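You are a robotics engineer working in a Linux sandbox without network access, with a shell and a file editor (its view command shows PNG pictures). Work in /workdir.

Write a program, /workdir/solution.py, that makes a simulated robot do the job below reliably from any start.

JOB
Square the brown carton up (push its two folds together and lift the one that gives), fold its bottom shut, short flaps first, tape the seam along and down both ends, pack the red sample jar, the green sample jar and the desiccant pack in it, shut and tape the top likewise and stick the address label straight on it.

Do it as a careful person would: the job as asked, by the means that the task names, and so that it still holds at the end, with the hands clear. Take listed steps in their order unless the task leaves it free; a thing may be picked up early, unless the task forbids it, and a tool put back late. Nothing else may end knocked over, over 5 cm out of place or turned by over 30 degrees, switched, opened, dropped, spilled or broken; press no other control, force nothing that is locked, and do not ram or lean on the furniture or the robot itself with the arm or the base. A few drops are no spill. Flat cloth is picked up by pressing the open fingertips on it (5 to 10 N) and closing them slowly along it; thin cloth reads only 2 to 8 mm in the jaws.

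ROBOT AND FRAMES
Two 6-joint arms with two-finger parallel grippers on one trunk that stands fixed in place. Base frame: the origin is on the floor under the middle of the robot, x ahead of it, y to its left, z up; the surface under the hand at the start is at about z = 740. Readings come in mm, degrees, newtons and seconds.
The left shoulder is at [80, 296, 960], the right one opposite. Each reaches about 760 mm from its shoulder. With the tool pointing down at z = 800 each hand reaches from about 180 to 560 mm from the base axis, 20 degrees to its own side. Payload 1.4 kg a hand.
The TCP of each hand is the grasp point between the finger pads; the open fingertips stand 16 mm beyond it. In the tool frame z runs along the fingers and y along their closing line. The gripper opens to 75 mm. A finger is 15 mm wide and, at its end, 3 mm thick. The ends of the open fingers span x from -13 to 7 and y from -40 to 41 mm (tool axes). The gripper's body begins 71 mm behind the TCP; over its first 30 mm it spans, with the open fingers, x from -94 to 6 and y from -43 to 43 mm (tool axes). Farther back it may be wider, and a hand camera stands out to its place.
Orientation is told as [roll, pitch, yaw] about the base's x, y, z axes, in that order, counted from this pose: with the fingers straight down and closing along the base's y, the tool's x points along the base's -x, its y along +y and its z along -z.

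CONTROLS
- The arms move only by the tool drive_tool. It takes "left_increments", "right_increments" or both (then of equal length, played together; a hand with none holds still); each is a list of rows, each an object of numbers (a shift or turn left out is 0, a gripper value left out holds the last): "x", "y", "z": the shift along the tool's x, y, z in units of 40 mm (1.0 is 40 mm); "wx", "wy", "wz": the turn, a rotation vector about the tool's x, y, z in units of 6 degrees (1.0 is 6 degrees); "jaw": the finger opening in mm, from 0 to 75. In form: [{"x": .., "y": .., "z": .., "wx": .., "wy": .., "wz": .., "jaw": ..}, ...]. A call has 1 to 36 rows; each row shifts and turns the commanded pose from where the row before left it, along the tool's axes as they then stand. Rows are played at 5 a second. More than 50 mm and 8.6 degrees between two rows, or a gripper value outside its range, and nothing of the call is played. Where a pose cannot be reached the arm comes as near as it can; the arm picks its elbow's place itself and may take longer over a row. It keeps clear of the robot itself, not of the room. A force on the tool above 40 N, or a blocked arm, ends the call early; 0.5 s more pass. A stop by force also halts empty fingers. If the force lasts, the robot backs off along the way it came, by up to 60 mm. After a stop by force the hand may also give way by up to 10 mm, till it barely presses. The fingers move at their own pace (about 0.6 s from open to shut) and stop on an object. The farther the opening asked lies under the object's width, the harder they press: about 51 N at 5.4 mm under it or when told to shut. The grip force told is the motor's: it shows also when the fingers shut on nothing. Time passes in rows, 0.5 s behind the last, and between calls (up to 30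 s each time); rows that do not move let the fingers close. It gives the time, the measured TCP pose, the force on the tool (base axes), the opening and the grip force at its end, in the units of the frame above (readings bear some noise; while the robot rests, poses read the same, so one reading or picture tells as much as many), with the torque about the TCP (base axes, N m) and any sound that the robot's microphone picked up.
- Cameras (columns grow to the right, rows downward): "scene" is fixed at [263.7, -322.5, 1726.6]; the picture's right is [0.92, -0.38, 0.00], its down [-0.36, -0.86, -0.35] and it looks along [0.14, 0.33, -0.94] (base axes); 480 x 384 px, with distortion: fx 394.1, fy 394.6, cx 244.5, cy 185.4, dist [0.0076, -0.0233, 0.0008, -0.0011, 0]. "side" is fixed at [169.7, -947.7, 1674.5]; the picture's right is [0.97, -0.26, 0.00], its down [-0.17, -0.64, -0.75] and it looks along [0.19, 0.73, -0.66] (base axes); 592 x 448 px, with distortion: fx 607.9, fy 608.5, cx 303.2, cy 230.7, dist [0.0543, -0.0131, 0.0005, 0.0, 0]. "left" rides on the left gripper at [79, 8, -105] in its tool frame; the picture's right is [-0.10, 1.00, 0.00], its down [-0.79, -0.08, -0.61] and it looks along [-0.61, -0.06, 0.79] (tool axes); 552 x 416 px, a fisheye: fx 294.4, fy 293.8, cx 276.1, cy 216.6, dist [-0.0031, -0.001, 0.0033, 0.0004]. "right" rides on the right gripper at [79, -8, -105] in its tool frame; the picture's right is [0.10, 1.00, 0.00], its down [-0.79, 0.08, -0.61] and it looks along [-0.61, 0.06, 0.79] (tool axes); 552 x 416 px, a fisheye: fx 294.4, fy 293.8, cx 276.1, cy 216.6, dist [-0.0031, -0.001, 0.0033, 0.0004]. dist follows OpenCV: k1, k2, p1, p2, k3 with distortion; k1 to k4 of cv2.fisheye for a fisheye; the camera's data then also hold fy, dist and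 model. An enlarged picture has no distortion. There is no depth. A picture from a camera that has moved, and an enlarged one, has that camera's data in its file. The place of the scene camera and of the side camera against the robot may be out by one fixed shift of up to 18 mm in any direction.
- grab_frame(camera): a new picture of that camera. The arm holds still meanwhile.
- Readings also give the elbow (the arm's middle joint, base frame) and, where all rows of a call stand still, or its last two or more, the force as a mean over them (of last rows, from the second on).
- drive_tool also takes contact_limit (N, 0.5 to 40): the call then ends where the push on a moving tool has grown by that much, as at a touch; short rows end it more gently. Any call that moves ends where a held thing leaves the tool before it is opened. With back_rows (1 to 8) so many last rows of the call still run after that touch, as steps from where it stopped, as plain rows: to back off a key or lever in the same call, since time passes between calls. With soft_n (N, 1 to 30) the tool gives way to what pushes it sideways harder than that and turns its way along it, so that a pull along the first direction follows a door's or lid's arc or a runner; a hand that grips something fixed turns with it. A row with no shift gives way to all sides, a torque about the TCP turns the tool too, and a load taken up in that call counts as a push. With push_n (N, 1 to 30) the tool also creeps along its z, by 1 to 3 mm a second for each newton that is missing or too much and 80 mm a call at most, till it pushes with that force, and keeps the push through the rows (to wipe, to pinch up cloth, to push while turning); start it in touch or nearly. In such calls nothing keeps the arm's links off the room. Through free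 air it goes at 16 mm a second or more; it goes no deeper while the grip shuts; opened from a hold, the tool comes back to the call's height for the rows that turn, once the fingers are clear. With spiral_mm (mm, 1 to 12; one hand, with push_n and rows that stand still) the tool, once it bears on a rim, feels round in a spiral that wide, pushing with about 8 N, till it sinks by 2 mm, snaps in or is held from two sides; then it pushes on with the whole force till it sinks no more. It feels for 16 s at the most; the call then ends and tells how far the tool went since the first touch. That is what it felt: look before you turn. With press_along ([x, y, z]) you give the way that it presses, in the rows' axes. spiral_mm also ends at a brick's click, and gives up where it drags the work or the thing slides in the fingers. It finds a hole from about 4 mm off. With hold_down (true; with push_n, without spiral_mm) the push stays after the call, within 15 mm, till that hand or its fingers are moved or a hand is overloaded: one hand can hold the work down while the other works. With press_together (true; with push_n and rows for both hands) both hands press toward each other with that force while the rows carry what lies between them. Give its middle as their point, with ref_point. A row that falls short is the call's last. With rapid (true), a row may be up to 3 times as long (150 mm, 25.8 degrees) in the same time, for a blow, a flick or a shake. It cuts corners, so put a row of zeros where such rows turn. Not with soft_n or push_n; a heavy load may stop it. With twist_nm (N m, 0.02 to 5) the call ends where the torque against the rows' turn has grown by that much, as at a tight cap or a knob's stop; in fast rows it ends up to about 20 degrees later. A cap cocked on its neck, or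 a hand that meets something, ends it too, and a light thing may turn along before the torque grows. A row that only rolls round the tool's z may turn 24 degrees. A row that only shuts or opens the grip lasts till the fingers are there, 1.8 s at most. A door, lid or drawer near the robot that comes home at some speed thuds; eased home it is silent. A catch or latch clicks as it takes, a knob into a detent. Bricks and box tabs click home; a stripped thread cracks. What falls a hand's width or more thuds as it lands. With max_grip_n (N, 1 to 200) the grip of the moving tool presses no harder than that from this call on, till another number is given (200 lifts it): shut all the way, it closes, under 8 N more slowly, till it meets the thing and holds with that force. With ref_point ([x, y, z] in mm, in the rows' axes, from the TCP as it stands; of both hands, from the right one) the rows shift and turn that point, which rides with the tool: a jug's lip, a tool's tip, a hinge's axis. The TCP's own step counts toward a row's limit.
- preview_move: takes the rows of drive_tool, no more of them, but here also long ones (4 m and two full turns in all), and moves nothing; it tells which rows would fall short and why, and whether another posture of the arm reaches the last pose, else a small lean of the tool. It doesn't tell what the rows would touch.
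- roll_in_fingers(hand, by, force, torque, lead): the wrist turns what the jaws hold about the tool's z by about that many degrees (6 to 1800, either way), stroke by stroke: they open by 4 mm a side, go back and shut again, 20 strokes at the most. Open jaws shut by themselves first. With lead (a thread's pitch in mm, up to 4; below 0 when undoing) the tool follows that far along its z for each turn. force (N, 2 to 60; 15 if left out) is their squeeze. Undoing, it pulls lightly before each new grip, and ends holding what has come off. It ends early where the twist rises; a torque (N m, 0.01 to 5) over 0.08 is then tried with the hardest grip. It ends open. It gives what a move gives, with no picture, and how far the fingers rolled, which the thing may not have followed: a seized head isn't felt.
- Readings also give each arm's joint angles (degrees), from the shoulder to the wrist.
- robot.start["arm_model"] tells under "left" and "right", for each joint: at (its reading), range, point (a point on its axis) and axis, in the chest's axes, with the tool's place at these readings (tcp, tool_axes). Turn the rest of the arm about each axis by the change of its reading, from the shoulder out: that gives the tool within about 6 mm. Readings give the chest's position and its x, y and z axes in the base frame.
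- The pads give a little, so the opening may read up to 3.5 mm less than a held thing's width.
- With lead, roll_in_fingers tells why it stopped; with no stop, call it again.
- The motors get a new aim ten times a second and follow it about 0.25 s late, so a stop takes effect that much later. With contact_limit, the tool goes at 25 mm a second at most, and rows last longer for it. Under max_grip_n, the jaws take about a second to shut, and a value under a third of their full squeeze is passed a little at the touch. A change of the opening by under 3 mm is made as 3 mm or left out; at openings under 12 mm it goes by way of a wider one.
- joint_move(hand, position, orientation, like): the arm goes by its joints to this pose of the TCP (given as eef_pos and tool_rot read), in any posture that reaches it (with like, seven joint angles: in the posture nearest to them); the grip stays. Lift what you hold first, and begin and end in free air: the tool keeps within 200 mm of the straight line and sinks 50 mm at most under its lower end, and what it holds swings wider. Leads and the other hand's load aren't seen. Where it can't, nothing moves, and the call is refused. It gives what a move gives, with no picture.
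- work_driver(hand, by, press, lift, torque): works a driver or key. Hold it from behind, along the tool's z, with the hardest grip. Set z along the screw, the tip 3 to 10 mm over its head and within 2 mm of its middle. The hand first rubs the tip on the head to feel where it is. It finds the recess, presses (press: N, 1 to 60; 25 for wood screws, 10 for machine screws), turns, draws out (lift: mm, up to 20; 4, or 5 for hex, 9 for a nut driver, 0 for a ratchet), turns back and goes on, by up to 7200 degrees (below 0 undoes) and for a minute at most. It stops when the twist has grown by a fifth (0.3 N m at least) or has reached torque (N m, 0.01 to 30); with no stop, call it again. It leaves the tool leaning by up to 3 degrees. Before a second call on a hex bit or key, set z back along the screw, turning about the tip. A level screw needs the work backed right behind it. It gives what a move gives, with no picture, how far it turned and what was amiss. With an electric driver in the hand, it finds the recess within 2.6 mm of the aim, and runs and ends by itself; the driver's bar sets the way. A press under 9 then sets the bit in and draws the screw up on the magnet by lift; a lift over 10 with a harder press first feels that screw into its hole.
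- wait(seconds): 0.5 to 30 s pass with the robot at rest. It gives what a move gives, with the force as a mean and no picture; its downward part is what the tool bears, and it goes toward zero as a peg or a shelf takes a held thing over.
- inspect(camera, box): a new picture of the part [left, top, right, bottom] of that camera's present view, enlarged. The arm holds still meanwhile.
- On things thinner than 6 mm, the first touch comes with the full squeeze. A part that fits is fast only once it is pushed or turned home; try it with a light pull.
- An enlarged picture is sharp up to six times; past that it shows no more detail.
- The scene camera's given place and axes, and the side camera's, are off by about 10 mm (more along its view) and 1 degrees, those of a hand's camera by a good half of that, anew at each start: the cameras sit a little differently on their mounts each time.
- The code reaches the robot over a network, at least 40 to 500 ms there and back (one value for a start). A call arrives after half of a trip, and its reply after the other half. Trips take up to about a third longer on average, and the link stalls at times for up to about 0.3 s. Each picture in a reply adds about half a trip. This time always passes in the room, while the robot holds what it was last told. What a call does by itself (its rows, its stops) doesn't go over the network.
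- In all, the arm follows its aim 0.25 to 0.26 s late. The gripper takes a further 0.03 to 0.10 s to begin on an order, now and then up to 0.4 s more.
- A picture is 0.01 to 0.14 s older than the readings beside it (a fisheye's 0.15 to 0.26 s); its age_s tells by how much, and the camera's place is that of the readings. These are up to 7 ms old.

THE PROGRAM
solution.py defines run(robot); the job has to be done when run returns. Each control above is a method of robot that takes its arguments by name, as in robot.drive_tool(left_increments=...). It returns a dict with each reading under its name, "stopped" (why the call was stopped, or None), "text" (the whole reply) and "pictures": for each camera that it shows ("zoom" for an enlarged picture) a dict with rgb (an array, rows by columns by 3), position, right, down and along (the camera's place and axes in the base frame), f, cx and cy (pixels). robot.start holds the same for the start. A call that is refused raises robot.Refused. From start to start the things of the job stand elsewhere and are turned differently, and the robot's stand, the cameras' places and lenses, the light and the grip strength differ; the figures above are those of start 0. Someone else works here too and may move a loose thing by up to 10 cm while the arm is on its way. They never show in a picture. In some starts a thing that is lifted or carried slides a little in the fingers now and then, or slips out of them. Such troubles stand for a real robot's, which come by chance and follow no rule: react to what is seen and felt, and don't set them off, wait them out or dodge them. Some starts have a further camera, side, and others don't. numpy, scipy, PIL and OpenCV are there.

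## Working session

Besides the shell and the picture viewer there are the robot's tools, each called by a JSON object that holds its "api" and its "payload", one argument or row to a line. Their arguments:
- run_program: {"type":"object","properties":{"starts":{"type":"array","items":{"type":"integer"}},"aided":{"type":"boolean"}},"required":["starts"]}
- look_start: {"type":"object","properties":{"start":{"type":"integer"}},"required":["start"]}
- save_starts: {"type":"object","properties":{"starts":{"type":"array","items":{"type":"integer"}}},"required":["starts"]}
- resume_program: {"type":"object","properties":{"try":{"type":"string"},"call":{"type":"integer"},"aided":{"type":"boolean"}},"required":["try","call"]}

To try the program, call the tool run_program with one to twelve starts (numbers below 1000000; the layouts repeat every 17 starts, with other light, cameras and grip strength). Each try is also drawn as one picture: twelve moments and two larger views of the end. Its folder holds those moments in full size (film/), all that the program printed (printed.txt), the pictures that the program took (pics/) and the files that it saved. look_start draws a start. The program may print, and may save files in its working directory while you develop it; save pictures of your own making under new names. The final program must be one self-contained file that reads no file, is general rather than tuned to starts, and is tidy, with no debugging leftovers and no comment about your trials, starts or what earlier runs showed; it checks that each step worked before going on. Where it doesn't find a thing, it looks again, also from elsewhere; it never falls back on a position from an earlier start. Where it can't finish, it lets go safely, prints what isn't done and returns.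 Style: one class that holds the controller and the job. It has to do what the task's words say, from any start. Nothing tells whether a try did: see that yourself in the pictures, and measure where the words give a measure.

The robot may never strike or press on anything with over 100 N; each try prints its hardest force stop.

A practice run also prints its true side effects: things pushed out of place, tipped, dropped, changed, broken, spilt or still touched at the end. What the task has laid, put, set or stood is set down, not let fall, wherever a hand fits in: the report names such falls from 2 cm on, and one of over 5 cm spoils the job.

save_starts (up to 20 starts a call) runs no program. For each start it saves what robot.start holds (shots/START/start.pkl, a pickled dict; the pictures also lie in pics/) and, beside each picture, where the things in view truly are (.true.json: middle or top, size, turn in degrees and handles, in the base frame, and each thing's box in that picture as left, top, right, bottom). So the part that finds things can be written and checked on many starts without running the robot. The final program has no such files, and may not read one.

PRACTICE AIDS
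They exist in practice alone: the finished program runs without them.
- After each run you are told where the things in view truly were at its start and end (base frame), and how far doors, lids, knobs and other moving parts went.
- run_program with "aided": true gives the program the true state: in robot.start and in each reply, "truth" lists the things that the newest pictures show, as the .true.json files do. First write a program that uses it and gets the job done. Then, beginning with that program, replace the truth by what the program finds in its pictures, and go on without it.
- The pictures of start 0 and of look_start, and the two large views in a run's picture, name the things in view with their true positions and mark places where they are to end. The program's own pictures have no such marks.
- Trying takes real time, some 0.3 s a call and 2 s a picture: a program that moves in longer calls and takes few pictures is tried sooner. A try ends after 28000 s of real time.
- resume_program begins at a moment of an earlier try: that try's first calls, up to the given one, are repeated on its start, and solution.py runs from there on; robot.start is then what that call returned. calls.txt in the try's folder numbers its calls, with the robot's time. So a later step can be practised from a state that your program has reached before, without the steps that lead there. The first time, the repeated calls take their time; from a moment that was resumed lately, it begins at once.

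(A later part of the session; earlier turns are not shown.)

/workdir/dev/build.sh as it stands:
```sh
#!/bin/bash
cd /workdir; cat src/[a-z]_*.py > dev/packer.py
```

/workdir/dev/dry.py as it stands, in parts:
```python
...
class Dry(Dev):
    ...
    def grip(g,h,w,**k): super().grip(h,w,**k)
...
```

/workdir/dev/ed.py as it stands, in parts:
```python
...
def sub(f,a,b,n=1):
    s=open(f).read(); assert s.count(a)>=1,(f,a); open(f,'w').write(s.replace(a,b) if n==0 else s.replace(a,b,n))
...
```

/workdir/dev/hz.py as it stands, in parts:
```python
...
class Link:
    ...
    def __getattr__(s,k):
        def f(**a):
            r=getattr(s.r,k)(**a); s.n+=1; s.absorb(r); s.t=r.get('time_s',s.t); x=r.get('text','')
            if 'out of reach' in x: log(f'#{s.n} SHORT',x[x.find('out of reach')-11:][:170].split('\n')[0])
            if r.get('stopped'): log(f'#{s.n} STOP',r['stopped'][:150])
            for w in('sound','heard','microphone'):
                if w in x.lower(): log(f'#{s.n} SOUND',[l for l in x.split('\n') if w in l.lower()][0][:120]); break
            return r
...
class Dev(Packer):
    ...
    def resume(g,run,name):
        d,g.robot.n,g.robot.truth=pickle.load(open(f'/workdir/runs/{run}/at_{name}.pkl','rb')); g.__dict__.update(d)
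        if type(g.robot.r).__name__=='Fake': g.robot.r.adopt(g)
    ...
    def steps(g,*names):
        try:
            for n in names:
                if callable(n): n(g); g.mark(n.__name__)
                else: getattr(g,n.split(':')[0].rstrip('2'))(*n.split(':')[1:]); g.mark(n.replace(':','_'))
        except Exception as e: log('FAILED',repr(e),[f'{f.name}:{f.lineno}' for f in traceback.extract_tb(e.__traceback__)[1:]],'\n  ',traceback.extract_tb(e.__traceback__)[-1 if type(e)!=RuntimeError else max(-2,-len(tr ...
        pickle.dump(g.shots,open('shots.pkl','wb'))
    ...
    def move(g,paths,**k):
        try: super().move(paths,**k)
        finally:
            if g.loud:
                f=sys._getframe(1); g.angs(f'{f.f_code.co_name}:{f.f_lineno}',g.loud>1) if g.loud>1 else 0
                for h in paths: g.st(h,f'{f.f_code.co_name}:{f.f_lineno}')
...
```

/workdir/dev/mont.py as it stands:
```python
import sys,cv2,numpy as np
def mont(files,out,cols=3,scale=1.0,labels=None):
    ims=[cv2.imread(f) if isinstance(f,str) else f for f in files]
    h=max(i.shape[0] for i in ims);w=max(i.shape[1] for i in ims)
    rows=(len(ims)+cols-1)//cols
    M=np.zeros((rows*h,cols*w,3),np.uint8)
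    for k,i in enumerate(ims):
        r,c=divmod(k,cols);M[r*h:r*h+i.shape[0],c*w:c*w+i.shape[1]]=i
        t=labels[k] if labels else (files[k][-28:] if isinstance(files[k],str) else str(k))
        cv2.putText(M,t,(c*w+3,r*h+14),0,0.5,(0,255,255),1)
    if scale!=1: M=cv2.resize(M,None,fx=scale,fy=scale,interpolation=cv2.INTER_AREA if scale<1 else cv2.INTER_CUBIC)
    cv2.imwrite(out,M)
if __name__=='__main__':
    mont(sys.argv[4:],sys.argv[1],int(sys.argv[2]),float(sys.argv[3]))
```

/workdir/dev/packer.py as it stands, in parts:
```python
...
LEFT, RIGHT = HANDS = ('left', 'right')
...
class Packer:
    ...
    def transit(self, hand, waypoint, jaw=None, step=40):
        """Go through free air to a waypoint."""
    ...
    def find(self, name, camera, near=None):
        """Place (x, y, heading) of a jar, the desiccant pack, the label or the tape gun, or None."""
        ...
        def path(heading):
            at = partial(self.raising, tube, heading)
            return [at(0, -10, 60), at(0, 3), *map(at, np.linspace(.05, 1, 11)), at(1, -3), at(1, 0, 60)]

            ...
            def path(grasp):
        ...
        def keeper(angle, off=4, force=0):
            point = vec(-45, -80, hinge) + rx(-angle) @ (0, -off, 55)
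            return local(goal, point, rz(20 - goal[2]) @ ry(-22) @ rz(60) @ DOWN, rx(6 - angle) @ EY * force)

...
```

```bash
cd /workdir; cat src/e_close.py src/f_fill.py
```

```text
    # ---- folding the flaps

    def facing(self, heading):
        """Describe the standing carton from the end that lies nearest to a heading."""
        if abs(wrap(self.carton[2] - heading)) > 90:
            self.carton[2] += 180
            self.carton[4:] = np.roll(self.carton[4:], 2)
        self.carton[2] = heading + wrap(self.carton[2] - heading)
        return self.carton[:3].copy()

    def on_flap(self, place, side, angle, along=92, pitch=68, force=0, up=0, back=0):
        """A hand that pinches a long flap at some angle; with a force it folds the flap and holds the carton down."""
        bend, (c, s) = rx(side * angle), cs(self.carton[3])
        point = vec(-80 * c * side, 80 * s * side, HINGE[self.stance] + up) + bend @ (along, CARD / 2 * side, 55)
        torque = side * (.5 - .055 * force * cs(angle)[1]) * (force > 0) * EX
        return local(place, point, bend @ aim(180, pitch), -force * EZ, (0, 0, back), torque)

    def bring_home(self, heading):
        """Slide and turn the standing carton to the working spot by one of its long flaps."""
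        for _ in range(4):
            now, goal = self.facing(heading), vec(*self.home, heading)
            if norm((now - goal) * (.7, 1, 2.5)) < 27:
                return
            self.make_room()
            goal = now + (goal - now) / max(1, abs(goal[2] - now[2]) / 70)

            def path(grasp):
                hand, side, turn, along, pitch = grasp
                angle = self.carton[5 + side]

                def at(share, up, back=0):
                    return self.on_flap(now + (goal - now) * share + (0, 0, turn), side * round(cs(turn)[0]), angle,
                                        along, pitch, 0, up, back)

                return {hand: [at(0, 30, 45), at(0, 0), *(at(f, 4) for f in np.linspace(0, 1, 6)), at(1, -2), at(1, 30, 45)]}

            grasps = product((RIGHT, LEFT), (-1, 1), (0, 180), (0, 40, -40, 90), (20, 35, 50, 65))
            (hand, path), = path(self.choose(sorted(grasps, key=lambda g: abs(g[3])), path)).items()
            self.approach({hand: path[0]}, 60)
            self.move({hand: path[1]})
            self.pinch_card(hand)
            self.expect(goal)
            self.move({hand: path[2:-1]}, hold=1)
            self.grip(hand, 50)
            self.move({hand: path[-1]})
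            self.locate()
        raise RuntimeError('the carton does not get to the working spot')

    def fold_short(self):
        """Overbend both short flaps at once, so that they stay nearly shut.  One that is ahead is pressed
        nearer to its hinge and harder, which keeps the carton from sliding."""
        if self.carton[[5, 7]].min() > 64:
            return
        self.bring_home(90)
        place, rest = self.facing(90), dict(zip(HANDS, self.carton[[5, 7]]))

        def tip(hand, posture, angle, off=4, share=0):
            lead = max(min(rest[hand], 60) - angle, 0)
            (c, s), side, radius = cs(angle + lead), SIDE[hand], 62 - lead / 3.5
            point = (side * (116 - radius * s + off * c), 0, HINGE[self.stance] - 3 + radius * c + off * s)
            axes = aim(90 + 90 * side + posture[0] * side, posture[1] - max(angle, 0) / 12)
            return local(place, point, axes, vec(-side * c, 0, -s) * share * 330 / radius)

        def tips(posture):
            first = min(rest.values())
            return {hand: [tip(hand, posture, first, 40), tip(hand, posture, first, 10),
                           *(tip(hand, posture, first + (122 - first) * f, 4, min(1, .3 + 5 * f)) for f in np.linspace(0, 1, 15)),
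                           tip(hand, posture, 102), tip(hand, posture, 82, 10), tip(hand, posture, 72, 45)]
                    for hand in HANDS}

        paths = tips(self.choose([(skew, pitch) for skew in (0, 15, 30) for pitch in (52, 45, 38)], tips, opening=0))
        self.approach({hand: path[0] for hand, path in paths.items()}, 0)
        self.move({hand: path[1:-3] for hand, path in paths.items()}, step=8, hold=2)
        self.carton[[5, 7]] = 76
        self.expect()
        self.move({hand: path[-3:] for hand, path in paths.items()})
        self.locate()
        require(self.carton[[5, 7]].min() > 64, 'the short flaps do not stay in')

    def fold_long(self):
        """Overbend the long flaps over the short ones, and turn the carton for taping on the way."""
        if self.carton[[4, 6]].min() > 22:
            return
        self.bring_home(90)
        start, hinge = self.facing(90), HINGE[self.stance]
        goal, far, near = vec(*self.home, TAPING + 180), *self.carton[[4, 6]]
        first = partial(self.on_flap, start, -1)

        def wedge(height, pitch, y, force=0):
            return local(start, (0, y, hinge + height), aim(-90, pitch), -force * EZ)

        def keeper(angle, off=4, force=0):
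            point = vec(-45, -80, hinge) + rx(-angle) @ (0, -off, 55)
            return local(goal, point, rz(20 - goal[2]) @ ry(-22) @ rz(60) @ DOWN, rx(6 - angle) @ EY * force)

        self.approach({LEFT: first(far, 170), RIGHT: wedge(110, 20, 30)}, {LEFT: 50, RIGHT: 75})
        self.move({RIGHT: [wedge(60, 8, 45), wedge(30, 4, 55), wedge(-28, 4, 55, 6)]}, step=12)
        self.move({LEFT: first(far)})
        self.pinch_card(LEFT)
        self.move({LEFT: [first(angle, force=5) for angle in np.linspace(far, 33, 4)]}, step=8, turn=4)
        self.move({LEFT: [first(angle, force=5) for angle in (36, 42, 50)],
                   RIGHT: [wedge(10, 6, 55), wedge(55, 10, 50), wedge(110, 20, 35)]}, turn=5)
        self.park(RIGHT)
        self.move({LEFT: [first(76, force=4), first(60, force=2), first(40)]}, step=8, turn=5)
        self.carton[4] = 40
        self.expect(goal)
        first = partial(self.on_flap, goal, -1)
        self.move({LEFT: [*(self.on_flap(place, -1, 40, up=8) for place in np.linspace(start, goal, 6)), first(40, up=-2),
                          first(45, force=4), first(62, force=4)]}, turn=5)
        self.transit(RIGHT, keeper(62, 62), jaw=0)
        self.move({RIGHT: [keeper(60), keeper(60, force=4)]}, step=12)
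        self.grip(LEFT, 24)
        self.move({LEFT: first(62, 165)}, step=20)
        self.move({RIGHT: [keeper(angle, force=force) for angle, force in ((70, 7), (80, 9), (90, 11))]}, step=8)
        self.carton[[4, 5, 7]] = 88
        self.expect()
        second = partial(self.on_flap, goal, 1, pitch=50)
        self.transit(LEFT, second(near, 175, up=20), jaw=50)
        self.move({LEFT: second(near)})
        self.pinch_card(LEFT)
        self.move({LEFT: [second(angle, force=4) for angle in np.linspace(near, 78, 5)]}, step=8, turn=5)
        self.expect(flaps=(53, 80, 38, 80))
        self.move({LEFT: [second(60, force=2), second(40)], RIGHT: [keeper(70, force=2), keeper(48, 40)]}, step=12, turn=5)
        self.grip(LEFT, 30)
        self.move({LEFT: second(40, 170, up=15)}, step=20)
        self.locate()
        require(self.carton[[4, 6]].min() > 22, 'the long flaps do not stay in')

    # ---- taping

    @staticmethod
    def wielding(grasp, roller, axes, force=(0, 0, 0), weight=4.3):
        """The right hand on the gun, whose roller is to be at a point and press with a force."""
        shift, turn = grasp
        torque = np.cross(axes @ (BALANCE - ROLLER) / 1000, weight * EZ)
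        return way(roller, axes @ turn, force + weight * EZ, (ROLLER - shift) @ turn, torque)

    def on_gun(self, grasp, place, up=0, weight=0):
        return self.wielding(grasp, spot(place, ROLLER + (29 + up) * EZ), rz(place[2]), weight=weight)

    def gun_room(self, grasp, place):
        return self.room({RIGHT: [self.on_gun(grasp, place, up) for up in (0, 85)]}, ('gun',), 62)

    def take_gun(self, grasp):
        place = self.place['gun']
        self.transit(RIGHT, self.on_gun(grasp, place, 85), jaw=62)
        self.confirm('gun', RIGHT)
        self.move({RIGHT: self.on_gun(grasp, place)}, step=10, hold=1)
        self.grip(RIGHT, 0)
        require(17 < self.width(RIGHT) < 27, 'the gun is not in the fingers')
        del self.things['gun']
        self.grasp, self.load[RIGHT] = grasp, (GUN - grasp[0]) @ grasp[1]

    def lay_gun(self, place):
        self.move({RIGHT: [self.on_gun(self.grasp, place, 12, 4.3), self.on_gun(self.grasp, place)]}, step=8, turn=4, hold=1)
        self.release(RIGHT, 62)
        self.note('gun', place)
        self.move({RIGHT: self.on_gun(self.grasp, place, 85)})

    def shift_gun(self, goal):
        self.take_gun(FORWARD)
        self.move({RIGHT: [self.on_gun(FORWARD, place, 15, 4.3) for place in (self.place['gun'], goal)]}, step=10, turn=4)
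        self.lay_gun(goal)
        self.look_for('gun')

    def ready_gun(self, zone, grasps):
        """See that the gun lies clear of a zone, and so that it can be taken by some grasps."""
        def fits(place, margin):
            return (self.clearance(joined([zone, self.things['placard']]), self.bounds('gun', place)) > 2 * margin
                    and min(self.gun_room(grasp, place) for grasp in grasps) > margin)

        if fits(self.place['gun'], 3):
            return
        now = self.place['gun']
        places = [vec(x, now[1] + y, heading) for x in np.arange(max(self.near_edge - 10, 280), 500, 20)
                  for y in range(-160, 121, 20) for heading in (-5, 10, 25, 35, 45)]
        places.sort(key=lambda place: norm(spot(place, BALANCE) - spot(now, BALANCE)) + abs(place[2] - 30))
        goal = next((place for margin in (10, 5) for place in places if fits(place, margin)), None)
        require(goal is not None, 'there is no place for the gun')
        self.shift_gun(goal)

    def tape(self):
        """Hold the long flaps shut and run the gun up the far end, along the seam and down the near end."""
        self.look_for('gun')
        self.ready_gun(self.make_room(), (FORWARD, REVERSED))
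        self.take_gun(REVERSED)
        self.move({RIGHT: self.on_gun(REVERSED, self.place['gun'], 90, 4.3)}, step=12)
        place, top = self.facing(TAPING), HINGE[self.stance] + CARD
        turn = rz(place[2])

        def roller(x, z, lean, push=0, weight=0):
            return self.wielding(REVERSED, spot(place, (x, 0, top + z)), turn @ rx(90) @ rz(lean - 90), turn @ (push, 0, -weight))

        def astride(x, y, z, force=0):
            return local(place, (x, y, top + z), aim(0, 32), -force * EZ)

        def beside(x, y, z, force=0):
            return local(place, (x, y, top + z), aim(-32, 48), -force * EZ)

        self.approach({LEFT: astride(-75, 0, 100)}, 75)
        self.move({LEFT: [astride(-75, 0, 50 * (1 - f), 17 * f) for f in np.linspace(0, 1, 6)]}, step=10)
        self.move({LEFT: [astride(-75, 0, 0, force) for force in (22, 22, 17)]}, step=10, jaw=45)
        self.expect(flaps=[90] * 4)
        self.transit(RIGHT, roller(165, -55, 8), step=25)
        self.move({RIGHT: [roller(131, -55, 8), roller(131, -55, 8, -4.5)]}, step=6, hold=2)
        self.probe()
        self.move({RIGHT: [roller(131, -12, 8, -6), roller(131, -12, 8)]}, step=6)
        self.move({RIGHT: [roller(135, 22, 8), roller(112, 22, 12), roller(112, 12, 12, 0, 5)]}, step=6)
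        self.probe()
        self.move({RIGHT: roller(45, 12, 15, 0, 10)}, step=6)
        self.move({LEFT: [astride(-75, 0, 0), astride(-85, 0, 30), astride(-140, 60, 60)]}, step=12)
        self.transit(LEFT, beside(-20, 130, 50), jaw=0)
        self.move({RIGHT: [roller(-20, 12, 20, 0, 8), roller(-85, 12, 25, 0, 8)]}, step=8)
        self.probe()
        self.move({LEFT: [beside(40, 55, 30), beside(40, 55, 0), beside(40, 55, 0, 13)]}, step=12)
        self.move({RIGHT: [roller(-106, 12, 25, 0, 8), roller(-106, 14, 30), roller(-110, 18, 40), roller(-140, 16, 50),
                           roller(-140, -20, 55), roller(-131, -20, 55, 2)]}, step=6)
        self.probe()
        self.move({RIGHT: [roller(-131, -20, 55, 6), roller(-131, -57, 58, 6)]}, step=6)
        self.probe()
        self.move({RIGHT: roller(-131, -57, 30, 5)}, step=6, turn=4)
        self.probe()
        self.move({RIGHT: [roller(-131, -57, 30), roller(-160, -57, 30), roller(-160, 100, 25)]}, step=10)
        self.move({LEFT: [beside(40, 55, 0), beside(10, 90, 50)]})
        self.park(LEFT)
        self.transit(RIGHT, self.on_gun(REVERSED, self.place['gun'], 90, 4.3), step=25)
        self.lay_gun(self.place['gun'])
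        self.locate()
        require(self.carton[[4, 6]].min() > 78, 'the tape does not hold')

    # ---- turning over

    def turn_over(self):
        """Squeeze the long walls between the fingertips and roll the carton onto its taped end, a quarter at a time."""
        if self.stance == UPRIGHT:
            return
        start, goal = self.facing(TAPING), vec(*self.home, TAPING)

        def squeeze(place, angle, height, force=10, out=0):
            return {LEFT: local(place, (0, 83.4 + out, height), aim(-50, 72, -75), -force * EY),
                    RIGHT: local(place, (0, -83.4 - out, height), ry(237 + angle) @ rx(90) @ DOWN @ ry(24), force * EY,
                                 (-7, 0, 16))}

        def quarter(start, low, wide):
            self.move(both(squeeze(start, 0, low, 0, -1), squeeze(start, 0, low)), step=6, hold=2)
            self.probe()
            require(max(self.miss(hand) for hand in HANDS) < 20, 'the carton is not between the fingers')
            self.move(both(*(squeeze(start + (goal - start) * angle / 90, angle, vec(low, wide) @ cs(angle) + 18)
                             for angle in range(0, 91, 10))), step=12, turn=4)
            self.probe()
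            self.move(both(squeeze(goal, 90, wide - 3), squeeze(goal, 90, wide - 1, 0), squeeze(goal, 90, wide, 0, 25)), step=8)

        self.approach(squeeze(start, 0, 111, 0, 35), {LEFT: 0, RIGHT: 60})
        quarter(start, 111, 118.4)
        self.rival, self.stance = (INVERTED, self.carton.copy()), UPRIGHT
        self.expect(goal, 90, np.zeros(4))
        self.move(squeeze(goal, 0, 118.4, 0, 25))
        quarter(goal, 118.4, 74)
        self.locate()
        require(self.stance == UPRIGHT, 'the carton is not turned over')

    def probe(self):
        pass

    # ---- the goods

    def look_for(self, name):
        """Find a thing again, from above where it was and then from further off."""
        last = self.place[name]
        hand = RIGHT if name == 'gun' or last[1] < -40 else LEFT
        middle = spot(last, (100 * (name == 'gun'), 0, 0))
        self.park(OTHER[hand])
        for shift, height in (((0, 0, 0), 290), ((0, 0, 0), 380), ((-60, -60, 0), 330), ((-60, 80, 0), 330)):
            place = self.find(name, self.look_from_above(hand, middle + shift, height), last)
            if place is not None:
                return self.note(name, place)
        self.park(hand)
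        place = self.find(name, self.view(self.shoot('scene')))
        require(place is not None, f'the {name} is lost')
        self.note(name, place)

    def confirm(self, name, hand):
        """Make sure, from the waiting hand, that a thing has not been moved."""
        seen = self.find(name, self.view(self.shoot(hand)), self.place[name])
        if seen is not None and norm((seen - self.place[name])[:2]) > 12:
            self.note(name, seen)
            raise RuntimeError(f'the {name} has been moved')

    def release(self, hand, opening):
        self.grip(hand, opening, max_grip_n=200)
        self.load[hand] = np.zeros((0, 3))

    @staticmethod
    def holding(name, place, pitch, up=0):
        """A hand on one of the goods; the place's heading is the hand's."""
        return local(place, up * EZ + ((-17, 0, 19) if name == 'pack' else (0, 0, 30)), aim(0, pitch), at=(-4, 0, 2))

    def grasp_at(self, name, place, hand, pitch):
        """The place with the heading from which a hand best gets at one of the goods there, or None."""
        headings = (place[2], wrap(place[2] + 180)) if name == 'pack' else (0, -30, 30, -60, 60, -90, 90, 45, 120)
        return self.best([vec(*place[:2], heading) for heading in headings],
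                         lambda option: {hand: [self.holding(name, option, pitch, up) for up in (0, 70)]},
                         least=2, without=(name,), opening=68)

    def carry(self, name, hand, pitch, pick, drop, floor=0, hover=70):
        self.park(OTHER[hand])
        self.transit(hand, self.holding(name, pick, pitch, 70), jaw=70)
        self.confirm(name, hand)
        self.move({hand: self.holding(name, pick, pitch)}, step=10, hold=1)
        self.grip(hand, 0, max_grip_n=30)
        require(36 < self.width(hand) < 56, f'the {name} is not in the fingers')
        position, axes = self.target[hand][:2]
        self.load[hand] = (corners(self.things.pop(name))[0] - position) @ axes
        self.move({hand: self.holding(name, pick, pitch, 70)})
        self.transit(hand, self.holding(name, drop, pitch, hover), step=25)
        self.move({hand: [self.holding(name, drop, pitch, floor + up) for up in (25, 0)]}, step=10, hold=1)
        require(self.width(hand) > 36, f'the {name} has slipped')
        self.release(hand, self.width(hand) + 14)
        self.note(name, drop)
        self.move({hand: self.holding(name, drop, pitch, hover)})

    def put_aside(self, name, zone):
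        """Move one of the goods to a free spot beside a zone, if it can be to one from which it can be packed."""
        now, reach = self.place[name], 20 * (name == 'pack')
        others = joined(boxes for other, boxes in self.things.items() if other != name)
        spots = np.array(list(product(np.arange(max(self.near_edge + 40, 280), 620, 20),
                                      np.arange(-440, self.place['label'][1] + 200, 20), [TABLE + 20])))
        spots = spots[(distance(spots, zone) > 42 + reach) & (distance(spots, others) > 62 + reach)]
        spots = spots[np.argsort(norm(spots[:, :2] - now[:2]) + 2 * norm(spots[:, :2] - (330, -30)))]
        picks = [(hand, pitch, self.grasp_at(name, now, hand, pitch)) for hand in HANDS for pitch in (10, 25, 40, 48)]
        picks = [pick for pick in picks if pick[2] is not None]
        for handy, at, heading in product((True, False), spots[::2], (60, 30, 90, 0) if name == 'pack' else [0]):
            place = vec(*at[:2], heading)
            if not handy or self.grasp_at(name, place, RIGHT, SLOTS[name][2]) is not None:
                for hand, pitch, pick in picks:
                    drop = self.grasp_at(name, place, hand, pitch)
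                    if drop is not None:
                        return self.carry(name, hand, pitch, pick, drop)
        raise RuntimeError(f'there is no free spot for the {name}')

    def pack(self, name):
        """Set one of the goods into the carton; one that lies too far off is first brought nearer."""
        heading, ahead, pitch = SLOTS[name]
        for _ in range(3):
            self.bring_home(heading)
            self.look_for(name)
            pick = self.grasp_at(name, self.place[name], RIGHT, pitch)
            if pick is not None:
                self.carry(name, RIGHT, pitch, pick, moved(self.facing(heading), ahead, 0), 2 * CARD, 195)
                self.packed.append(name)
                del self.things[name]
                return self.locate()
            self.put_aside(name, self.make_room())
        raise RuntimeError(f'the {name} cannot be brought into the carton')
```

```bash
cd /workdir; grep -n "fold_long\|SHORT\|FAILED\|STOP" runs/061_start0/log.txt | cut -c1-220; grep -n "def tuck" -A45 dev/job.py | cut -c1-240
```

```text
9:#148 fold_long:1299 lbf=103 rbf=112 rw=88 [ 441.3 -129.7  -92.4] z=871 tilt=90
10:#148 fold_long:1299 r tip=[ 386.4 -131.9  890.2] e=[-1.2 -2.3 -3.3] er=[-0.9 -0.3  0. ] F=[-1.3 -1.1  4. ] w=74.6
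11:#150 fold_long:1300 lbf=103 rbf=112 rw=88 [ 441.3 -129.7  -92.4] z=871 tilt=90
12:#150 fold_long:1300 l tip=[527.4 -58.8 975.6] e=[-0.7  3.   2.3] er=[-0.5 -0.   0. ] F=[-6.6  2.1 -0.4] w=50.0
13:#153 fold_long:1302 bbf=32 lbf=102 rbf=112 rw=88 [ 446.3 -129.2  -93.4] z=871 tilt=90
14:#153 fold_long:1302 l tip=[498.9 -58.9 968.5] e=[0.9 1.9 2.4] er=[-0.8  0.7 -1. ] F=[1.9 1.6 6.1] w=2.8
15:#155 fold_long:1303 bbf=50 lbf=85 rbf=90 rw=88 [ 449.3 -132.8  -92.4] z=871 tilt=90
16:#155 fold_long:1303 l tip=[487.8 -61.1 956.8] e=[ 1.5 -0.8  0.5] er=[-0.7 -0.5 -1.1] F=[1.6 0.9 3.6] w=2.8
17:#155 fold_long:1303 r tip=[ 406.2 -129.1 1023.2] e=[-1.   1.  -8.1] er=[-0.4  1.1 -0.1] F=[1.6 0.7 0.9] w=74.7
18:#158 fold_long:1306 bbf=41 lbf=84 rbf=89 rw=88 [ 450.3 -135.8  -91.4] z=872 tilt=90
19:#158 fold_long:1306 l tip=[493.1 -61.5 962.8] e=[-0.  -1.   0.4] er=[-0.5 -0.9  0.1] F=[-4.1  1.7  0.8] w=2.8
20:#160 fold_long:1310 bbf=62 lbf=87 rbf=89 rw=88 [ 463.3 -128.4  -34.4] z=871 tilt=90
21:#160 fold_long:1310 l tip=[416.4 -60.8 946.7] e=[ 1.  -1.1 -0.6] er=[-0.3  0.2 -0.5] F=[ 0.5 -0.6  4.9] w=2.8
22:#163 fold_long:1313 bbf=62 lbf=87 rbf=89 rw=88 [ 462.3 -128.9  -34.4] z=871 tilt=90
23:#163 fold_long:1313 r tip=[ 514.1 -124.1  953. ] e=[2.3 3.6 0.5] er=[-0.3 -0.7  0.3] F=[-0.3  1.9  2.3] w=0.0
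24:#166 fold_long:1315 bbf=36 lbf=83 rbf=89 rw=88 [ 415.6 -157.5  -43.4] z=871 tilt=90
25:#166 fold_long:1315 l tip=[357.1 -18.5 941.7] e=[ 1.4 -0.8 -5.4] er=[ 1.1  0.3 -0. ] F=[ 2.9 -3.3 -1.2] w=23.8
26:#168 fold_long:1316 bbf=32 lbf=82 rbf=89 rw=88 [ 373.8 -196.2  -51.4] z=871 tilt=90
27:#168 fold_long:1316 r tip=[ 468.  -149.4  883.1] e=[-35.4 -13.  -41.2] er=[-3.9 10.9 -0.5] F=[1.7 0.8 1.9] w=0.0
28:#170 SHORT 
29:#171 fold_long:1321 bbf=32 lbf=82 rbf=89 rw=88 [ 372.8 -198.7  -52.4] z=871 tilt=90
30:#171 fold_long:1321 l tip=[ 305.8 -126.6  974. ] e=[0. 0. 0.] er=[0. 0. 0.] F=[-2.3  5.5 -1.5] w=49.8
31:FAILED RuntimeError('a move fell short') ['fold_long:1321', 'move:67', 'move:385', 'play:359', 'drive:343'] 
94:    def tuck(g,zh,a1,c1):
95-        "hold the short flaps down, roll the long flaps over them, turn the box"
96-        c,a=g.upright(90); C=Rz(a); g.setbox(c,a,zh+80); L,R='left','right'
97-        pin=lambda f,**k:g.pin(c,a,zh,-1,f,**k)
98-        wed=lambda z,p,F=0,v=55:tp('right',A(*c,z)+C@A(0,v,0),aim(a-90,p),(0,0,-F))
99-        g.goto(left=pin(0,u=170),right=wed(zh+110,20,v=30),jaw={'left':50,'right':75})
100-        g.move(right=[wed(zh+60,8,v=45),wed(zh+30,4),wed(zh-28,4,6)],step=12); angs(g)
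101-        g.move(left=pin(0),step=15); g.grip(L,0)
102-        g.move(left=[pin(f,F=5) for f in(0,10,20,33)],turn=4,step=8)
103-        g.move(left=[pin(f,F=5) for f in(36,42,50)],right=[wed(zh+10,6),wed(zh+55,10,v=50),wed(zh+110,20,v=35)],turn=5,step=15)
104-        g.park(R); g.move(left=[pin(76,F=4),pin(60,F=2),pin(40)],turn=5,step=8)
105-        g.move(left=[g.pin(c+(c1-c)*f,a+(a1-a)*f,zh,-1,40,up=8) for f in np.linspace(0,1,6)]+[g.pin(c1,a1,zh,-1,40,up=-2)],turn=5,step=15)
106-        g.mem.update(fc=c1,fa=a1); g.pic('scene'); angs(g)
107-    def second(g,zh,a):
108-        c,a=g.upright(a); C=Rz(a); g.setbox(c,a,zh+70); L,R='left','right'; c1,a1=g.mem['fc'],g.mem['fa']
109-        def top(f,off=4,F=0): return tp(R,A(*c,zh)+C@(A(-45,-80,0)+Rx(-f)@A(0,-off,55)),Rz(20)@Ry(-22)@Rz(60)@D0,C@Rx(-f+6)@A(0,F,0))
110-        g.move(left=[g.pin(c1,a1,zh,-1,f,F=4) for f in(45,62)],turn=5,step=8)
111-        g.goto(right=top(62,62),jaw=0); g.move(right=[top(60),top(60,F=4)],step=12); g.pic('side'); angs(g)
112-        g.grip(L,24); g.move(left=g.pin(c1,a1,zh,-1,62,u=165),step=20); angs(g)
113-        g.move(right=[top(f,F=F) for f,F in((70,7),(80,9),(90,11))],step=8); g.pic('side'); angs(g); log(C.T@(tip(g,R)-A(*c,zh)))
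114-        c,a=g.upright(a); pin=lambda f,**k:g.pin(c,a,zh,1,f,pitch=50,**k); g.setbox(c,a,zh+70)
115-        g.goto(left=pin(0,u=175,up=20),jaw=50); g.move(left=pin(0),step=15); g.grip(L,0); g.st(L)
116-        g.move(left=[pin(f,F=4) for f in(0,20,40,60,78)],turn=5,step=8); g.pic('side'); angs(g)
117-        g.move(left=[pin(60,F=2),pin(40)],right=[top(70,F=2),top(48,40)],turn=5,step=12); g.grip(L,30); g.move(left=pin(40,u=170,up=15),step=20)
118-        g.park(R); g.pic('scene'); angs(g); g.setbox(*g.upright(a),zh+60)
119-    def gun(g):
120-        t=T(g,'blue tape gun')
121-        if t and 'handles' in t and type(g.robot).__name__!='Fake': g.mem['gunat']=(A(*t['handles'][0][:2],769),t['yaw'])
122-        else: log('gun not seen',t)
123-        return g.mem.get('gunat',(A(347,-519,769),10))
124-    def setgun(g,p,a): g.mem['obst']['gun']=(p+Rz(a)@A(95,15,0),Rz(a),A(158,66,30))
125-    def grab(g,p,R):
126-        g.goto(right=(p+A(0,0,85),R),jaw=62); g.move(right=(p,R),step=10,hold=1); g.st('right'); g.jaw('right',0,3); g.mem['jaw']['right']=0; g.st('right')
127-    def drop(g):
128-        g.jaw('right',62,3); g.mem['jaw']['right']=62; g.rel('right',A(0,0,85),step=15)
129-    def swing(g,a1):
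130-        p,a=g.gun(); g.setgun(p,a); g.grab(p,Rz(a)@GG); c=p+Rz(a)@A(129.5,26.5,0)
131-        def pose(b,z,w): return bear('right',c-Rz(b)@A(129.5,26.5,0)+A(0,0,z),Rz(b)@GG,(0,0,w),GG.T@GCOM)
132-        g.move(right=[pose(a,10,4.3),pose(a1,10,4.3),pose(a1,0,0)],step=8,turn=4); g.drop(); g.mem['gunat']=(c-Rz(a1)@A(129.5,26.5,0),a1); g.pic('right'); log(g.gun()); g.setgun(*g.gun())
133-    def gp(g,P,Rg,F=(0,0,0)):
134-        return bearw('right',np.array(P,float)-Rg@(ROLLER-GX),Rg@GR,[(GR.T@(GCOM-GX),(0,0,4.3)),(GR.T@(ROLLER-GX),F)])
135-    def rol(g):
136-        p,R=g.pose('right'); return p+R@GR.T@(ROLLER-GX)
137-    def fetch(g):
138-        p,a=g.gun(); g.mem['gun']=(p,a); g.grab(p+Rz(a)@GX,Rz(a)@GR)
139-        g.move(right=g.gp(p+Rz(a)@ROLLER+A(0,0,90),Rz(a)),step=12); del g.mem['obst']['gun']
```

```bash
cd /workdir; head -9 runs/061_start0/log.txt | cut -c1-220; ls runs/061_start0 runs/061_start0/pics | head -60; grep -n "def pin" -A6 dev/job.py | cut -c1-250
```

```text
#135 fold_short:1275 lbf=138 rbf=134 rw=88 [ 440.3 -130.7  -92.4] z=871 tilt=90
#135 fold_short:1275 l tip=[439.  -60.9 880.3] e=[-4.   9.5 -8.2] er=[2.3 1.8 1.1] F=[-1.1 -1.6  3.4] w=0.0
#135 fold_short:1275 r tip=[ 436.4 -199.1  883.9] e=[-2.7 -5.3 -4.7] er=[-2.1  0.8 -0.6] F=[-0.3  2.   3.3] w=0.0
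#137 fold_short:1278 lbf=91 rbf=93 rw=88 [ 440.8 -130.2  -92.4] z=871 tilt=90
#137 fold_short:1278 l tip=[444.7 -60.8 967.6] e=[  1.3   0.2 -12.6] er=[1.  0.8 0.2] F=[-2.9  0.2 -2.4] w=0.0
#137 fold_short:1278 r tip=[ 437.4 -202.2  969.1] e=[ -1.3   0.9 -11.1] er=[-0.6  1.5 -0.3] F=[-1.2  2.1 -2.9] w=0.0
#142 seen [ 442 -131   88   92   -2   85   -2   81] | lbf=91 rbf=93 rw=88 [ 440.8 -130.2  -92.4] z=871 tilt=90
== fold_short call 142 t=277.1
#148 fold_long:1299 lbf=103 rbf=112 rw=88 [ 441.3 -129.7  -92.4] z=871 tilt=90
runs/061_start0:
at_142.pkl
at_failed.pkl
at_fold_short.pkl
calls.txt
film
film.png
log.txt
pics
printed.txt
prior_142.pkl
shots.pkl
solution.py

runs/061_start0/pics:
165_right.json
165_right.png
168_left.json
168_left.png
169_right.json
169_right.png
172_scene.json
172_scene.png
174_scene.json
174_scene.png
177_zoom.json
177_zoom.png
178_left.json
178_left.png
179_right.json
179_right.png
183_left.json
183_left.png
184_right.json
184_right.png
186_scene.json
186_scene.png
188_scene.json
188_scene.png
191_scene.json
191_scene.png
193_scene.json
193_scene.png
196_scene.json
196_scene.png
198_scene.json
198_scene.png
201_scene.json
201_scene.png
204_scene.json
204_scene.png
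206_scene.json
206_scene.png
209_scene.json
209_scene.png
89:    def pin(g,c,a,zh,s,f,u=92,F=0,pitch=68,up=0):
90-        "left hand on the long flap of side s, at the end that a points to"
91-        C=Rz(a); B=Rx(s*f)
92-        return bear('left',A(*c,zh+up)+C@(A(0,s*80,0)+B@A(u,s*1.7,55)),C@B@aim(180,pitch),(0,0,-F),(0,0,0),C@A(s*(.5-F*.055*np.sin(np.radians(f)))*(F>0),0,0))
93-    def grip(g,h,w,n=2): g.jaw(h,w,n); g.mem['jaw'][h]=w
94-    def tuck(g,zh,a1,c1):
95-        "hold the short flaps down, roll the long flaps over them, turn the box"
```

```bash
cd /workdir; cat dev/ed.py; python3 - <<'E'
import sys; sys.path.insert(0,'dev')
from ed import *
sub(E,"first(45, force=4), first(62, force=4)]}, turn=5)\n        self.transit(RIGHT, keeper(62, 62), jaw=0)\n        self.move({RIGHT: [keeper(60), keeper(60, force=4)]}, step=12)\n        self.grip(LEFT, 24)\n        self.move({LEFT: first(62, 165)}, step=20)\n        self.move({RIGHT: [keeper(angle, force=force) for angle, force in ((70, 7), (80, 9), (90, 11))]}, step=8)",
"first(45, force=4), first(74, force=4)]}, turn=5)\n        self.transit(RIGHT, keeper(74, 62), jaw=0)\n        self.move({RIGHT: [keeper(74, 10), keeper(74, force=8)]}, step=8, hold=1)\n        self.grip(LEFT, 16)\n        self.move({LEFT: first(74, 165)}, step=20)\n        self.move({RIGHT: [keeper(80, force=9), keeper(90, force=11)]}, step=8)")
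E
bash dev/build.sh
cat > solution.py <<'E'
import sys; sys.path.insert(0,'/workdir/dev')
from hz import *
def run(robot):
    g=Dev(robot); g.resume('061_start0','142'); g.loud=2
    g.steps('fold_long',lambda g:setattr(g,'loud',0),'tape','turn_over','pack:red','pack:green','pack:pack','fold_short2','fold_long2','tape2')
E
cat dev/go.sh; cat dev/dry.py | head -70
```

```text
import os; os.chdir('/workdir')
def sub(f,a,b,n=1):
    s=open(f).read(); assert s.count(a)>=1,(f,a); open(f,'w').write(s.replace(a,b) if n==0 else s.replace(a,b,n))
def between(f,a,b,new):
    s=open(f).read(); i=s.index(a); j=s.index(b,i) if b else len(s); open(f,'w').write(s[:i]+new+s[j:])
A,B,C,D,E,F='src/a_head.py','src/b_arm.py','src/c_see.py','src/d_erect.py','src/e_close.py','src/f_fill.py'
#!/bin/bash
# go.sh [n last pictures] [cols] [scale] [run glob]: log and montage of the last run
cd /workdir; rm -f /tmp/m.png; d=$(ls -d runs/${4:-*} | tail -1); echo $d; sed 's/array//g; s/  */ /g' $d/log.txt | cut -c1-${W:-210} | tail -${L:-60}
[ "${1:-0}" -gt 0 ] && python3 dev/mont.py /tmp/m.png ${2:-4} ${3:-0.7} $(ls $d/pics/*.png | grep -v "${X:-zzz}" | tail -$1); true
"python3 dry.py STARTS : runs solution.py on the kinematic stand-in, believing what is expected"
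import sys,os,glob,json,importlib; sys.path[:0]=['/workdir/dev','/workdir']; os.makedirs('/tmp/dry',exist_ok=True); os.chdir('/tmp/dry')
import hz,packer
from hz import *
from fake import Fake
def layout(s):
    l={}
    for f in glob.glob(f'/workdir/shots/{s}/**/*.true.json',recursive=True):
        d=json.load(open(f)); l.update({t['name']:t for t in(d if isinstance(d,list) else d['things'])})
    P=lambda n,d=0:vec(*l[n]['centre'][:2],wrap(l[n]['yaw']+d)); a,b=(vec(*l['brown carton '+n]['centre']) for n in('left wall','back wall')) if 'brown carton' not in l else (0,0)
    flat=moved(P('brown carton'),80,0,90) if 'brown carton' in l else moved((*a[:2],np.degrees(np.arctan2(*(a-b)[1::-1]))-90),0,-115)
    G=pickle.load(open('/workdir/dev/guns.pkl','rb'))
    return flat,dict(label=P('address label',90),red=P('red sample jar'),green=P('green sample jar'),pack=P('desiccant pack'),gun=G.get(s,vec(flat[0]-65,flat[1]-369,10)))
class Dry(Dev):
    S=0
    def calibrate(g):
        g.park(); g.carton=np.r_[layout(g.S)[0],2,0,0,0,0]; g.note_placard(g.carton)
    def survey(g):
        for n,p in layout(g.S)[1].items(): g.note(n,p)
        g.surveyed()
    def shoot(g,n,*a): return {'name':n}
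    def view(g,p): return p
    def find(g,name,camera,near=None): return g.place[name]
    def locate(g,*a,**k): g.park(); g.rival=None; g.expect()
    def glance(g,*a): pass
    def angs(g,*a,**k): pass
    def st(g,*a): pass
    def mark(g,name,quiet=False):
        if name in('failed','tape2','label') or os.environ.get('V'): hz.log(f'== {name} call {g.robot.n} t={g.robot.t} cpu={time.process_time()-g.t0:.0f}')
    move=Packer.move
    def point(g,h,at=TIP): t=g.target[h]; return t[0]+t[1]@at
    def miss(g,h): return 0
    def width(g,h): return g.fakew
    def pinch_card(g,h): g.grip(h,0)
    def carry(g,*a): g.fakew=48; hz.log(' carry',*a[:5]); super().carry(*a)
    def take_gun(g,gr): g.fakew=22; super().take_gun(gr)
    def shift_gun(g,p): hz.log(' gun',g.place['gun'],p); super().shift_gun(p)
    def probe(g): pass
    def play(g,paths,jaw=None):
        worst={}
        N=len(next(iter(paths.values()))); names=[n for n in g.things if n!='carton']
        if sys._getframe(1).f_code.co_name=='move':
            for i in range(0,N,2):
                B={h:g.body(h,q=(paths[h][i] if h in paths else g.command[h])-yielding(h,g.command[h],g.target[h][2])[1]) for h in HANDS}
                for k,v in [('apart',g.apart(B[LEFT],B[RIGHT]))]+[(h[0]+':'+n,v) for h in paths for n,v in zip(['self']+names,g.gaps(B[h],[g.things[n] for n in names])[1:])]: worst[k]=min(worst.get(k,99),round(v))
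            f=sys._getframe(2); worst={k:v for k,v in worst.items() if v<4 and not(f.f_code.co_name in('carry','take_gun','lay_gun') and k[2:] in(f.f_locals.get('name','gun'),))}
            if worst: hz.log('  tight',f.f_code.co_name,f.f_lineno,worst)
        super().play(paths,jaw)
    def drag(g,p): hz.log(' drag',g.carton[:3],p); super().drag(p)
    def grip(g,h,w,**k): super().grip(h,w,**k)
if __name__=='__main__':
    hz.Dev=Dry; hz.log=lambda *a:print(*a); import solution
    for s in(range(17) if sys.argv[1]=='all' else map(int,sys.argv[1].split(','))):
        print('-- start',s,flush=True); Dry.S=s; Dry.t0=time.process_time(); solution.run(Fake(pickle.load(open(f'/workdir/shots/{s}/start.pkl','rb'))))
```

{"api": "resume_program", "payload": {
  "try": "061_start0",
  "call": 142,
  "aided": true
}}

```text
start 0: the program ran to its end; ended at 331 s after 29 calls; force stops 0; side effects: parcel back bottom is still touched; picture: runs/062_start0/film.png
truly, at the start (base frame, mm): brown carton middle [412.0, -70.0, 742.0], turned -90.0 degrees; red sample jar middle [300.0, 237.0, 760.0], turned 121.0 degrees; brown carton inside top [367.0, -70.0, 823.0], turned -90.0 degrees; green sample jar middle [424.0, 189.0, 760.0], turned -6.0 degrees; desiccant pack middle [430.0, 304.0, 752.0], turned -174.0 degrees; address label middle [527.0, 190.0, 815.0], turned -90.0 degrees; brown carton left bottom flap middle [325.0, -35.0, 748.0], turned to 0.0 degrees (shut 90.0, open 0.0); brown carton front bottom flap middle [321.0, -70.0, 742.0], turned to 0.0 degrees (shut 90.0, open 0.0); brown carton left wall middle [412.0, -35.0, 748.0], turned to 2.0 degrees (shut 90.0, open 0.0); brown carton back bottom flap middle [321.0, -230.0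, 751.0], turned to 0.0 degrees (shut 90.0, open 0.0); brown carton right bottom flap middle [324.0, -265.0, 745.0], turned to -0.0 degrees (shut 90.0, open 0.0); brown carton back wall middle [412.0, -230.0, 751.0], turned to 178.0 degrees (shut 90.0, open 0.0); brown carton left top flap middle [499.0, -35.0, 748.0], turned to 0.0 degrees (shut 90.0, open 0.0); brown carton front top flap middle [503.0, -70.0, 742.0], turned to 0.0 degrees (shut 90.0, open 0.0); brown carton right wall middle [412.0, -265.0, 745.0], turned to 2.0 degrees (shut 90.0, open 0.0); brown carton back top flap middle [503.0, -230.0, 751.0], turned to 0.0 degrees (shut 90.0, open 0.0)
truly, at the end (base frame, mm): brown carton middle [393.0, -203.0, 871.0], turned -38.0 degrees; red sample jar middle [300.0, 237.0, 760.0], turned 121.0 degrees; brown carton inside top [443.0, -138.0, 916.0], turned -38.0 degrees; green sample jar middle [424.0, 189.0, 760.0], turned -6.0 degrees; desiccant pack middle [430.0, 304.0, 752.0], turned -174.0 degrees; address label middle [527.0, 190.0, 815.0], turned -90.0 degrees; brown carton back bottom flap middle [474.0, -110.0, 922.0], turned to 90.3 degrees (shut 90.0, open 0.0); brown carton right bottom flap middle [507.0, -186.0, 918.0], turned to 90.0 degrees (shut 90.0, open 0.0); brown carton back wall middle [499.0, -78.0, 871.0], turned to 92.4 degrees (shut 90.0, open 0.0); brown carton left bottom flap middle [385.0, -94.0, 918.0], turned to 90.0 degrees (shut 90.0, open 0.0); brown carton right wall middle [538.0, -213.0, 871.0], turned to 87.6 degrees (shut 90.0, open 0.0); brown carton front bottom flap middle [393.0, -203.0, 963.0], turned to -0.2 degrees (shut 90.0, open 0.0); brown carton left wall middle [354.0, -68.0, 871.0], turned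 to 87.6 degrees (shut 90.0, open 0.0); brown carton back top flap middle [499.0, -78.0, 780.0], turned to -0.1 degrees (shut 90.0, open 0.0); brown carton right top flap middle [538.0, -213.0, 784.0], turned to -0.0 degrees (shut 90.0, open 0.0); brown carton front top flap middle [394.0, -201.0, 780.0], turned to 2.0 degrees (shut 90.0, open 0.0)
truly, parts that move: brown carton left bottom flap turns from 90 (shut) to 0 (open) degrees: 0 at the start, 0 to 137.6 on the way, 90 at the end; brown carton front bottom flap turns from 90 (shut) to 0 (open) degrees: 0 at the start, -9.6 to 0 on the way, -0.2 at the end; brown carton left wall turns from 90 (shut) to 0 (open) degrees: 2 at the start, 2 to 88 on the way, 87.6 at the end; brown carton back bottom flap turns from 90 (shut) to 0 (open) degrees: 0 at the start, -1.6 to 90.3 on the way, 90.3 at the end; brown carton right bottom flap turns from 90 (shut) to 0 (open) degrees: -0 at the start, -0 to 133.9 on the way, 90 at the end; brown carton back wall turns from 90 (shut) to 0 (open) degrees: 178 at the start, 92 to 178 on the way, 92.4 at the end; brown carton left top flap turns from 90 (shut) to 0 (open) degrees: 0 at the start, 0 to 0 on the way, 0 at the end; brown carton front top flap turns from 90 (shut) to 0 (open) degrees: 0 at the start, -0.9 to 2 on the way, 2 at the end
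```

```bash
cd /workdir; bash dev/go.sh; grep -n "drive\|short" runs/062_start0/calls.txt | tail -4 | cut -c1-400
```

```text
runs/062_start0
#148 fold_long:1299 lbf=104 rbf=110 rw=88 [ 441.3 -129.7 -92.4] z=871 tilt=90
#148 fold_long:1299 r tip=[ 386.4 -131.3 891.1] e=[-1.1 -1.6 -2.5] er=[-1.2 -0. -0.2] F=[-0.6 -0.5 4.2] w=74.5
#150 fold_long:1300 lbf=104 rbf=110 rw=88 [ 441.3 -129.7 -92.4] z=871 tilt=90
#150 fold_long:1300 l tip=[526.8 -59.4 975.7] e=[-1.4 2.5 2.4] er=[-0.3 0. 0.1] F=[-6.9 1.2 -0.9] w=50.0
#153 fold_long:1302 bbf=32 lbf=103 rbf=111 rw=88 [ 445.8 -129.7 -92.4] z=871 tilt=90
#153 fold_long:1302 l tip=[499.1 -59. 967.8] e=[1. 1.8 1.7] er=[-0.8 0.4 -0.7] F=[1.7 0.6 6.9] w=2.8
#155 fold_long:1303 bbf=50 lbf=86 rbf=92 rw=88 [ 448.8 -132.3 -92.4] z=871 tilt=90
#155 fold_long:1303 l tip=[488.4 -60.3 956.4] e=[2.2 0. 0.1] er=[-0.6 -0.1 -1. ] F=[ 2.2 -0.5 4.9] w=2.8
#155 fold_long:1303 r tip=[ 406.2 -129.2 1023.7] e=[-1.1 0.9 -7.7] er=[-0.3 0.9 -0. ] F=[3.5 1.3 2.9] w=74.7
#158 fold_long:1306 bbf=41 lbf=84 rbf=89 rw=88 [ 448.8 -135.3 -91.4] z=872 tilt=90
#158 fold_long:1306 l tip=[493.3 -60.4 961.7] e=[ 0.1 0.1 -0.7] er=[-0.3 -0.6 0.2] F=[-1.7 0.6 0.2] w=2.8
#160 fold_long:1310 bbf=68 fbf=-8 lbf=88 rbf=89 rw=88 [ 459.3 -133.3 -35.4] z=876 tilt=87
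#160 fold_long:1310 l tip=[411.7 -68.6 945.4] e=[-1.2 -5.1 7.7] er=[-3.4 0.1 -1. ] F=[-1.8 2.1 8.9] w=2.8
#163 fold_long:1313 bbf=71 fbf=-10 lbf=88 rbf=89 rw=88 [ 456.8 -137.8 -35.4] z=871 tilt=90
#163 fold_long:1313 r tip=[ 509. -128.9 942.4] e=[0.9 3.9 1.9] er=[-0.4 -0.4 0.3] F=[3.9 5.5 9.1] w=0.0
#166 fold_long:1315 bbf=80 lbf=89 rbf=90 rw=88 [ 438.2 -144.2 -38.4] z=871 tilt=90
#166 fold_long:1315 l tip=[354.4 -22.8 931.2] e=[ 1.3 -1.5 -6. ] er=[ 1. 0.4 -0.3] F=[ 1.4 -2.6 -2.7] w=15.7
#168 fold_long:1316 bbf=90 lbf=90 rbf=90 rw=88 [ 438.7 -144.2 -38.4] z=871 tilt=90
#168 fold_long:1316 r tip=[ 489.8 -139.8 922.4] e=[-15.5 -3.9 -2.6] er=[-2. 3.6 -0.4] F=[ 1.4 3. 15.1] w=0.0
#170 SHORT 
#171 fold_long:1321 bbf=90 lbf=90 rbf=90 rw=88 [ 438.7 -144.2 -38.4] z=871 tilt=90
#171 fold_long:1321 l tip=[ 309.3 -128.1 976.2] e=[0. 0. 0.] er=[0. 0. 0.] F=[-1.3 3.7 -0.2] w=49.7
FAILED RuntimeError('a move fell short') ['fold_long:1321', 'move:67', 'move:385', 'play:359', 'drive:343'] 
 self.drive(**arguments)
== failed call 171 t=330.3
165:165 322.5 s drive_tool
167:167 324.0 s drive_tool
169:169 328.9 s drive_tool
170:170 330.3 s drive_tool
```

```bash
cd /workdir; python3 - <<'E'
import sys; sys.path.insert(0,'dev')
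from ed import *
sub('dev/hz.py',"""x[x.find('out of reach')-11:][:170].split('\\n')[0])""","""' | '.join(l for l in x.split('\\n') if 'out of reach' in l)[:400])""")
E
grep -rh "out of reach" runs/0*/log.txt runs/0*/printed.txt 2>/dev/null | cut -c1-260 | sort | uniq | head -8; cat dev/lab.py
```

```text
#23 SHORT right hand out of reach, approached as far as the arm can: row 9 (row 9: the arm would meet the robot's body; short by 6.0 mm and 3.0 degrees)
#25 SHORT right hand out of reach, approached as far as the arm can: row 1 (row 1: the arm would meet the robot's body; short by 9.0 mm and 4.0 degrees)
#25 SHORT right hand out of reach, approached as far as the arm can: row 2 (row 2: the arm would meet the robot's body; short by 15.0 mm and 8.0 degrees)
#27 SHORT right hand out of reach, approached as far as the arm can: row 1 (row 1: the arm can't take that pose from this posture; short by 6.0 mm and 2.0 degrees)
#27 SHORT right hand out of reach, approached as far as the arm can: row 16 (row 16: the arm would meet the robot's body; short by 1.0 mm and 5.0 degrees)
#29 SHORT right hand out of reach, approached as far as the arm can: row 1 (row 1: the arm would meet the robot's body; short by 13.0 mm and 6.0 degrees)
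#29 SHORT right hand out of reach, approached as far as the arm can: row 1 (row 1: the arm would meet the robot's body; short by 19.0 mm and 7.0 degrees)
#29 SHORT right hand out of reach, approached as far as the arm can: row 6 (row 6: the arm would meet the robot's body; short by 4.0 mm and 3.0 degrees)
import sys; sys.path.insert(0,'/workdir/dev')
from dry import *
import hz; hz.log=print
def mk(s=0):
    Dry.S=s; Dry.t0=0; g=Dry(Fake(pickle.load(open(f'/workdir/shots/{s}/start.pkl','rb')))); g.calibrate(); g.survey(); return g
def mg(g,h,W): return ' '.join(f'{g.solve(h,w)[1]:3.0f}' for w in W)
def lim(g,h,w):
    q,m=g.solve(h,w); return f'{m:.0f}:{q.round().astype(int)}'
```

```bash
cd /workdir; ls runs/062_start0/film; python3 dev/mont.py /tmp/m.png 2 1.0 $(ls runs/062_start0/film/* | tail -2) ; ls runs/062_start0/pics | tail -4
```

```text
00_250s.png
01_266s.png
02_281s.png
03_291s.png
04_295s.png
05_298s.png
06_305s.png
07_311s.png
08_320s.png
09_324s.png
10_330s.png
11_331s.png
208_scene.json
208_scene.png
211_scene.json
211_scene.png
```

```bash
cd /workdir; python3 dev/mont.py /tmp/m.png 2 1.0 runs/062_start0/film/{07_311s,08_320s,09_324s,11_331s}.png; cat dev/fake.py | head -60
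```

```text
"kinematic stand-in for the robot: no pictures, things stay where the program believes them"
from packer import *
class Fake:
    class Refused(Exception): pass
    def __init__(s,start):
        s.start=dict(start); s.q={h:np.delete(vec(*start[h+'_joint angles']),2) for h in HANDS}; s.w={h:75. for h in HANDS}; s.t=0; s.path=[]
    def adopt(s,g): s.q=dict(g.command); s.w=dict(g.jaw)
    def reply(s):
        r={'stopped':None,'text':'','time_s':round(s.t)}
        for h in HANDS: r[h+'_joint angles']=np.insert(s.q[h],2,0).tolist(); r[h+'_grip_width']=s.w[h]; r[h+'_ft_force']=[0,0,0]
        return r
    def drive_tool(s,**a):
        n=0
        for h in HANDS:
            p,R=forward(h,s.q[h])[:2]
            for row in a.get(h+'_increments',[]):
                d=vec(*[row.get(k,0) for k in'xyz'])*40; w=vec(*[row.get('w'+k,0) for k in'xyz'])*6
                assert norm(d)<=50 and norm(w)<=8.6,('row too long',d,w)
                p=p+R@d; R=R@turned(w); s.w[h]=row.get('jaw',s.w[h]); n=len(a[h+'_increments'])
            s.q[h]=inverse(h,p,R)[0]
        s.t+=.2*n+.7; return s.reply()
    def joint_move(s,**a): return s.reply()
    def grab_frame(s,**a): return s.reply()
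    def wait(s,**a): return s.reply()
```

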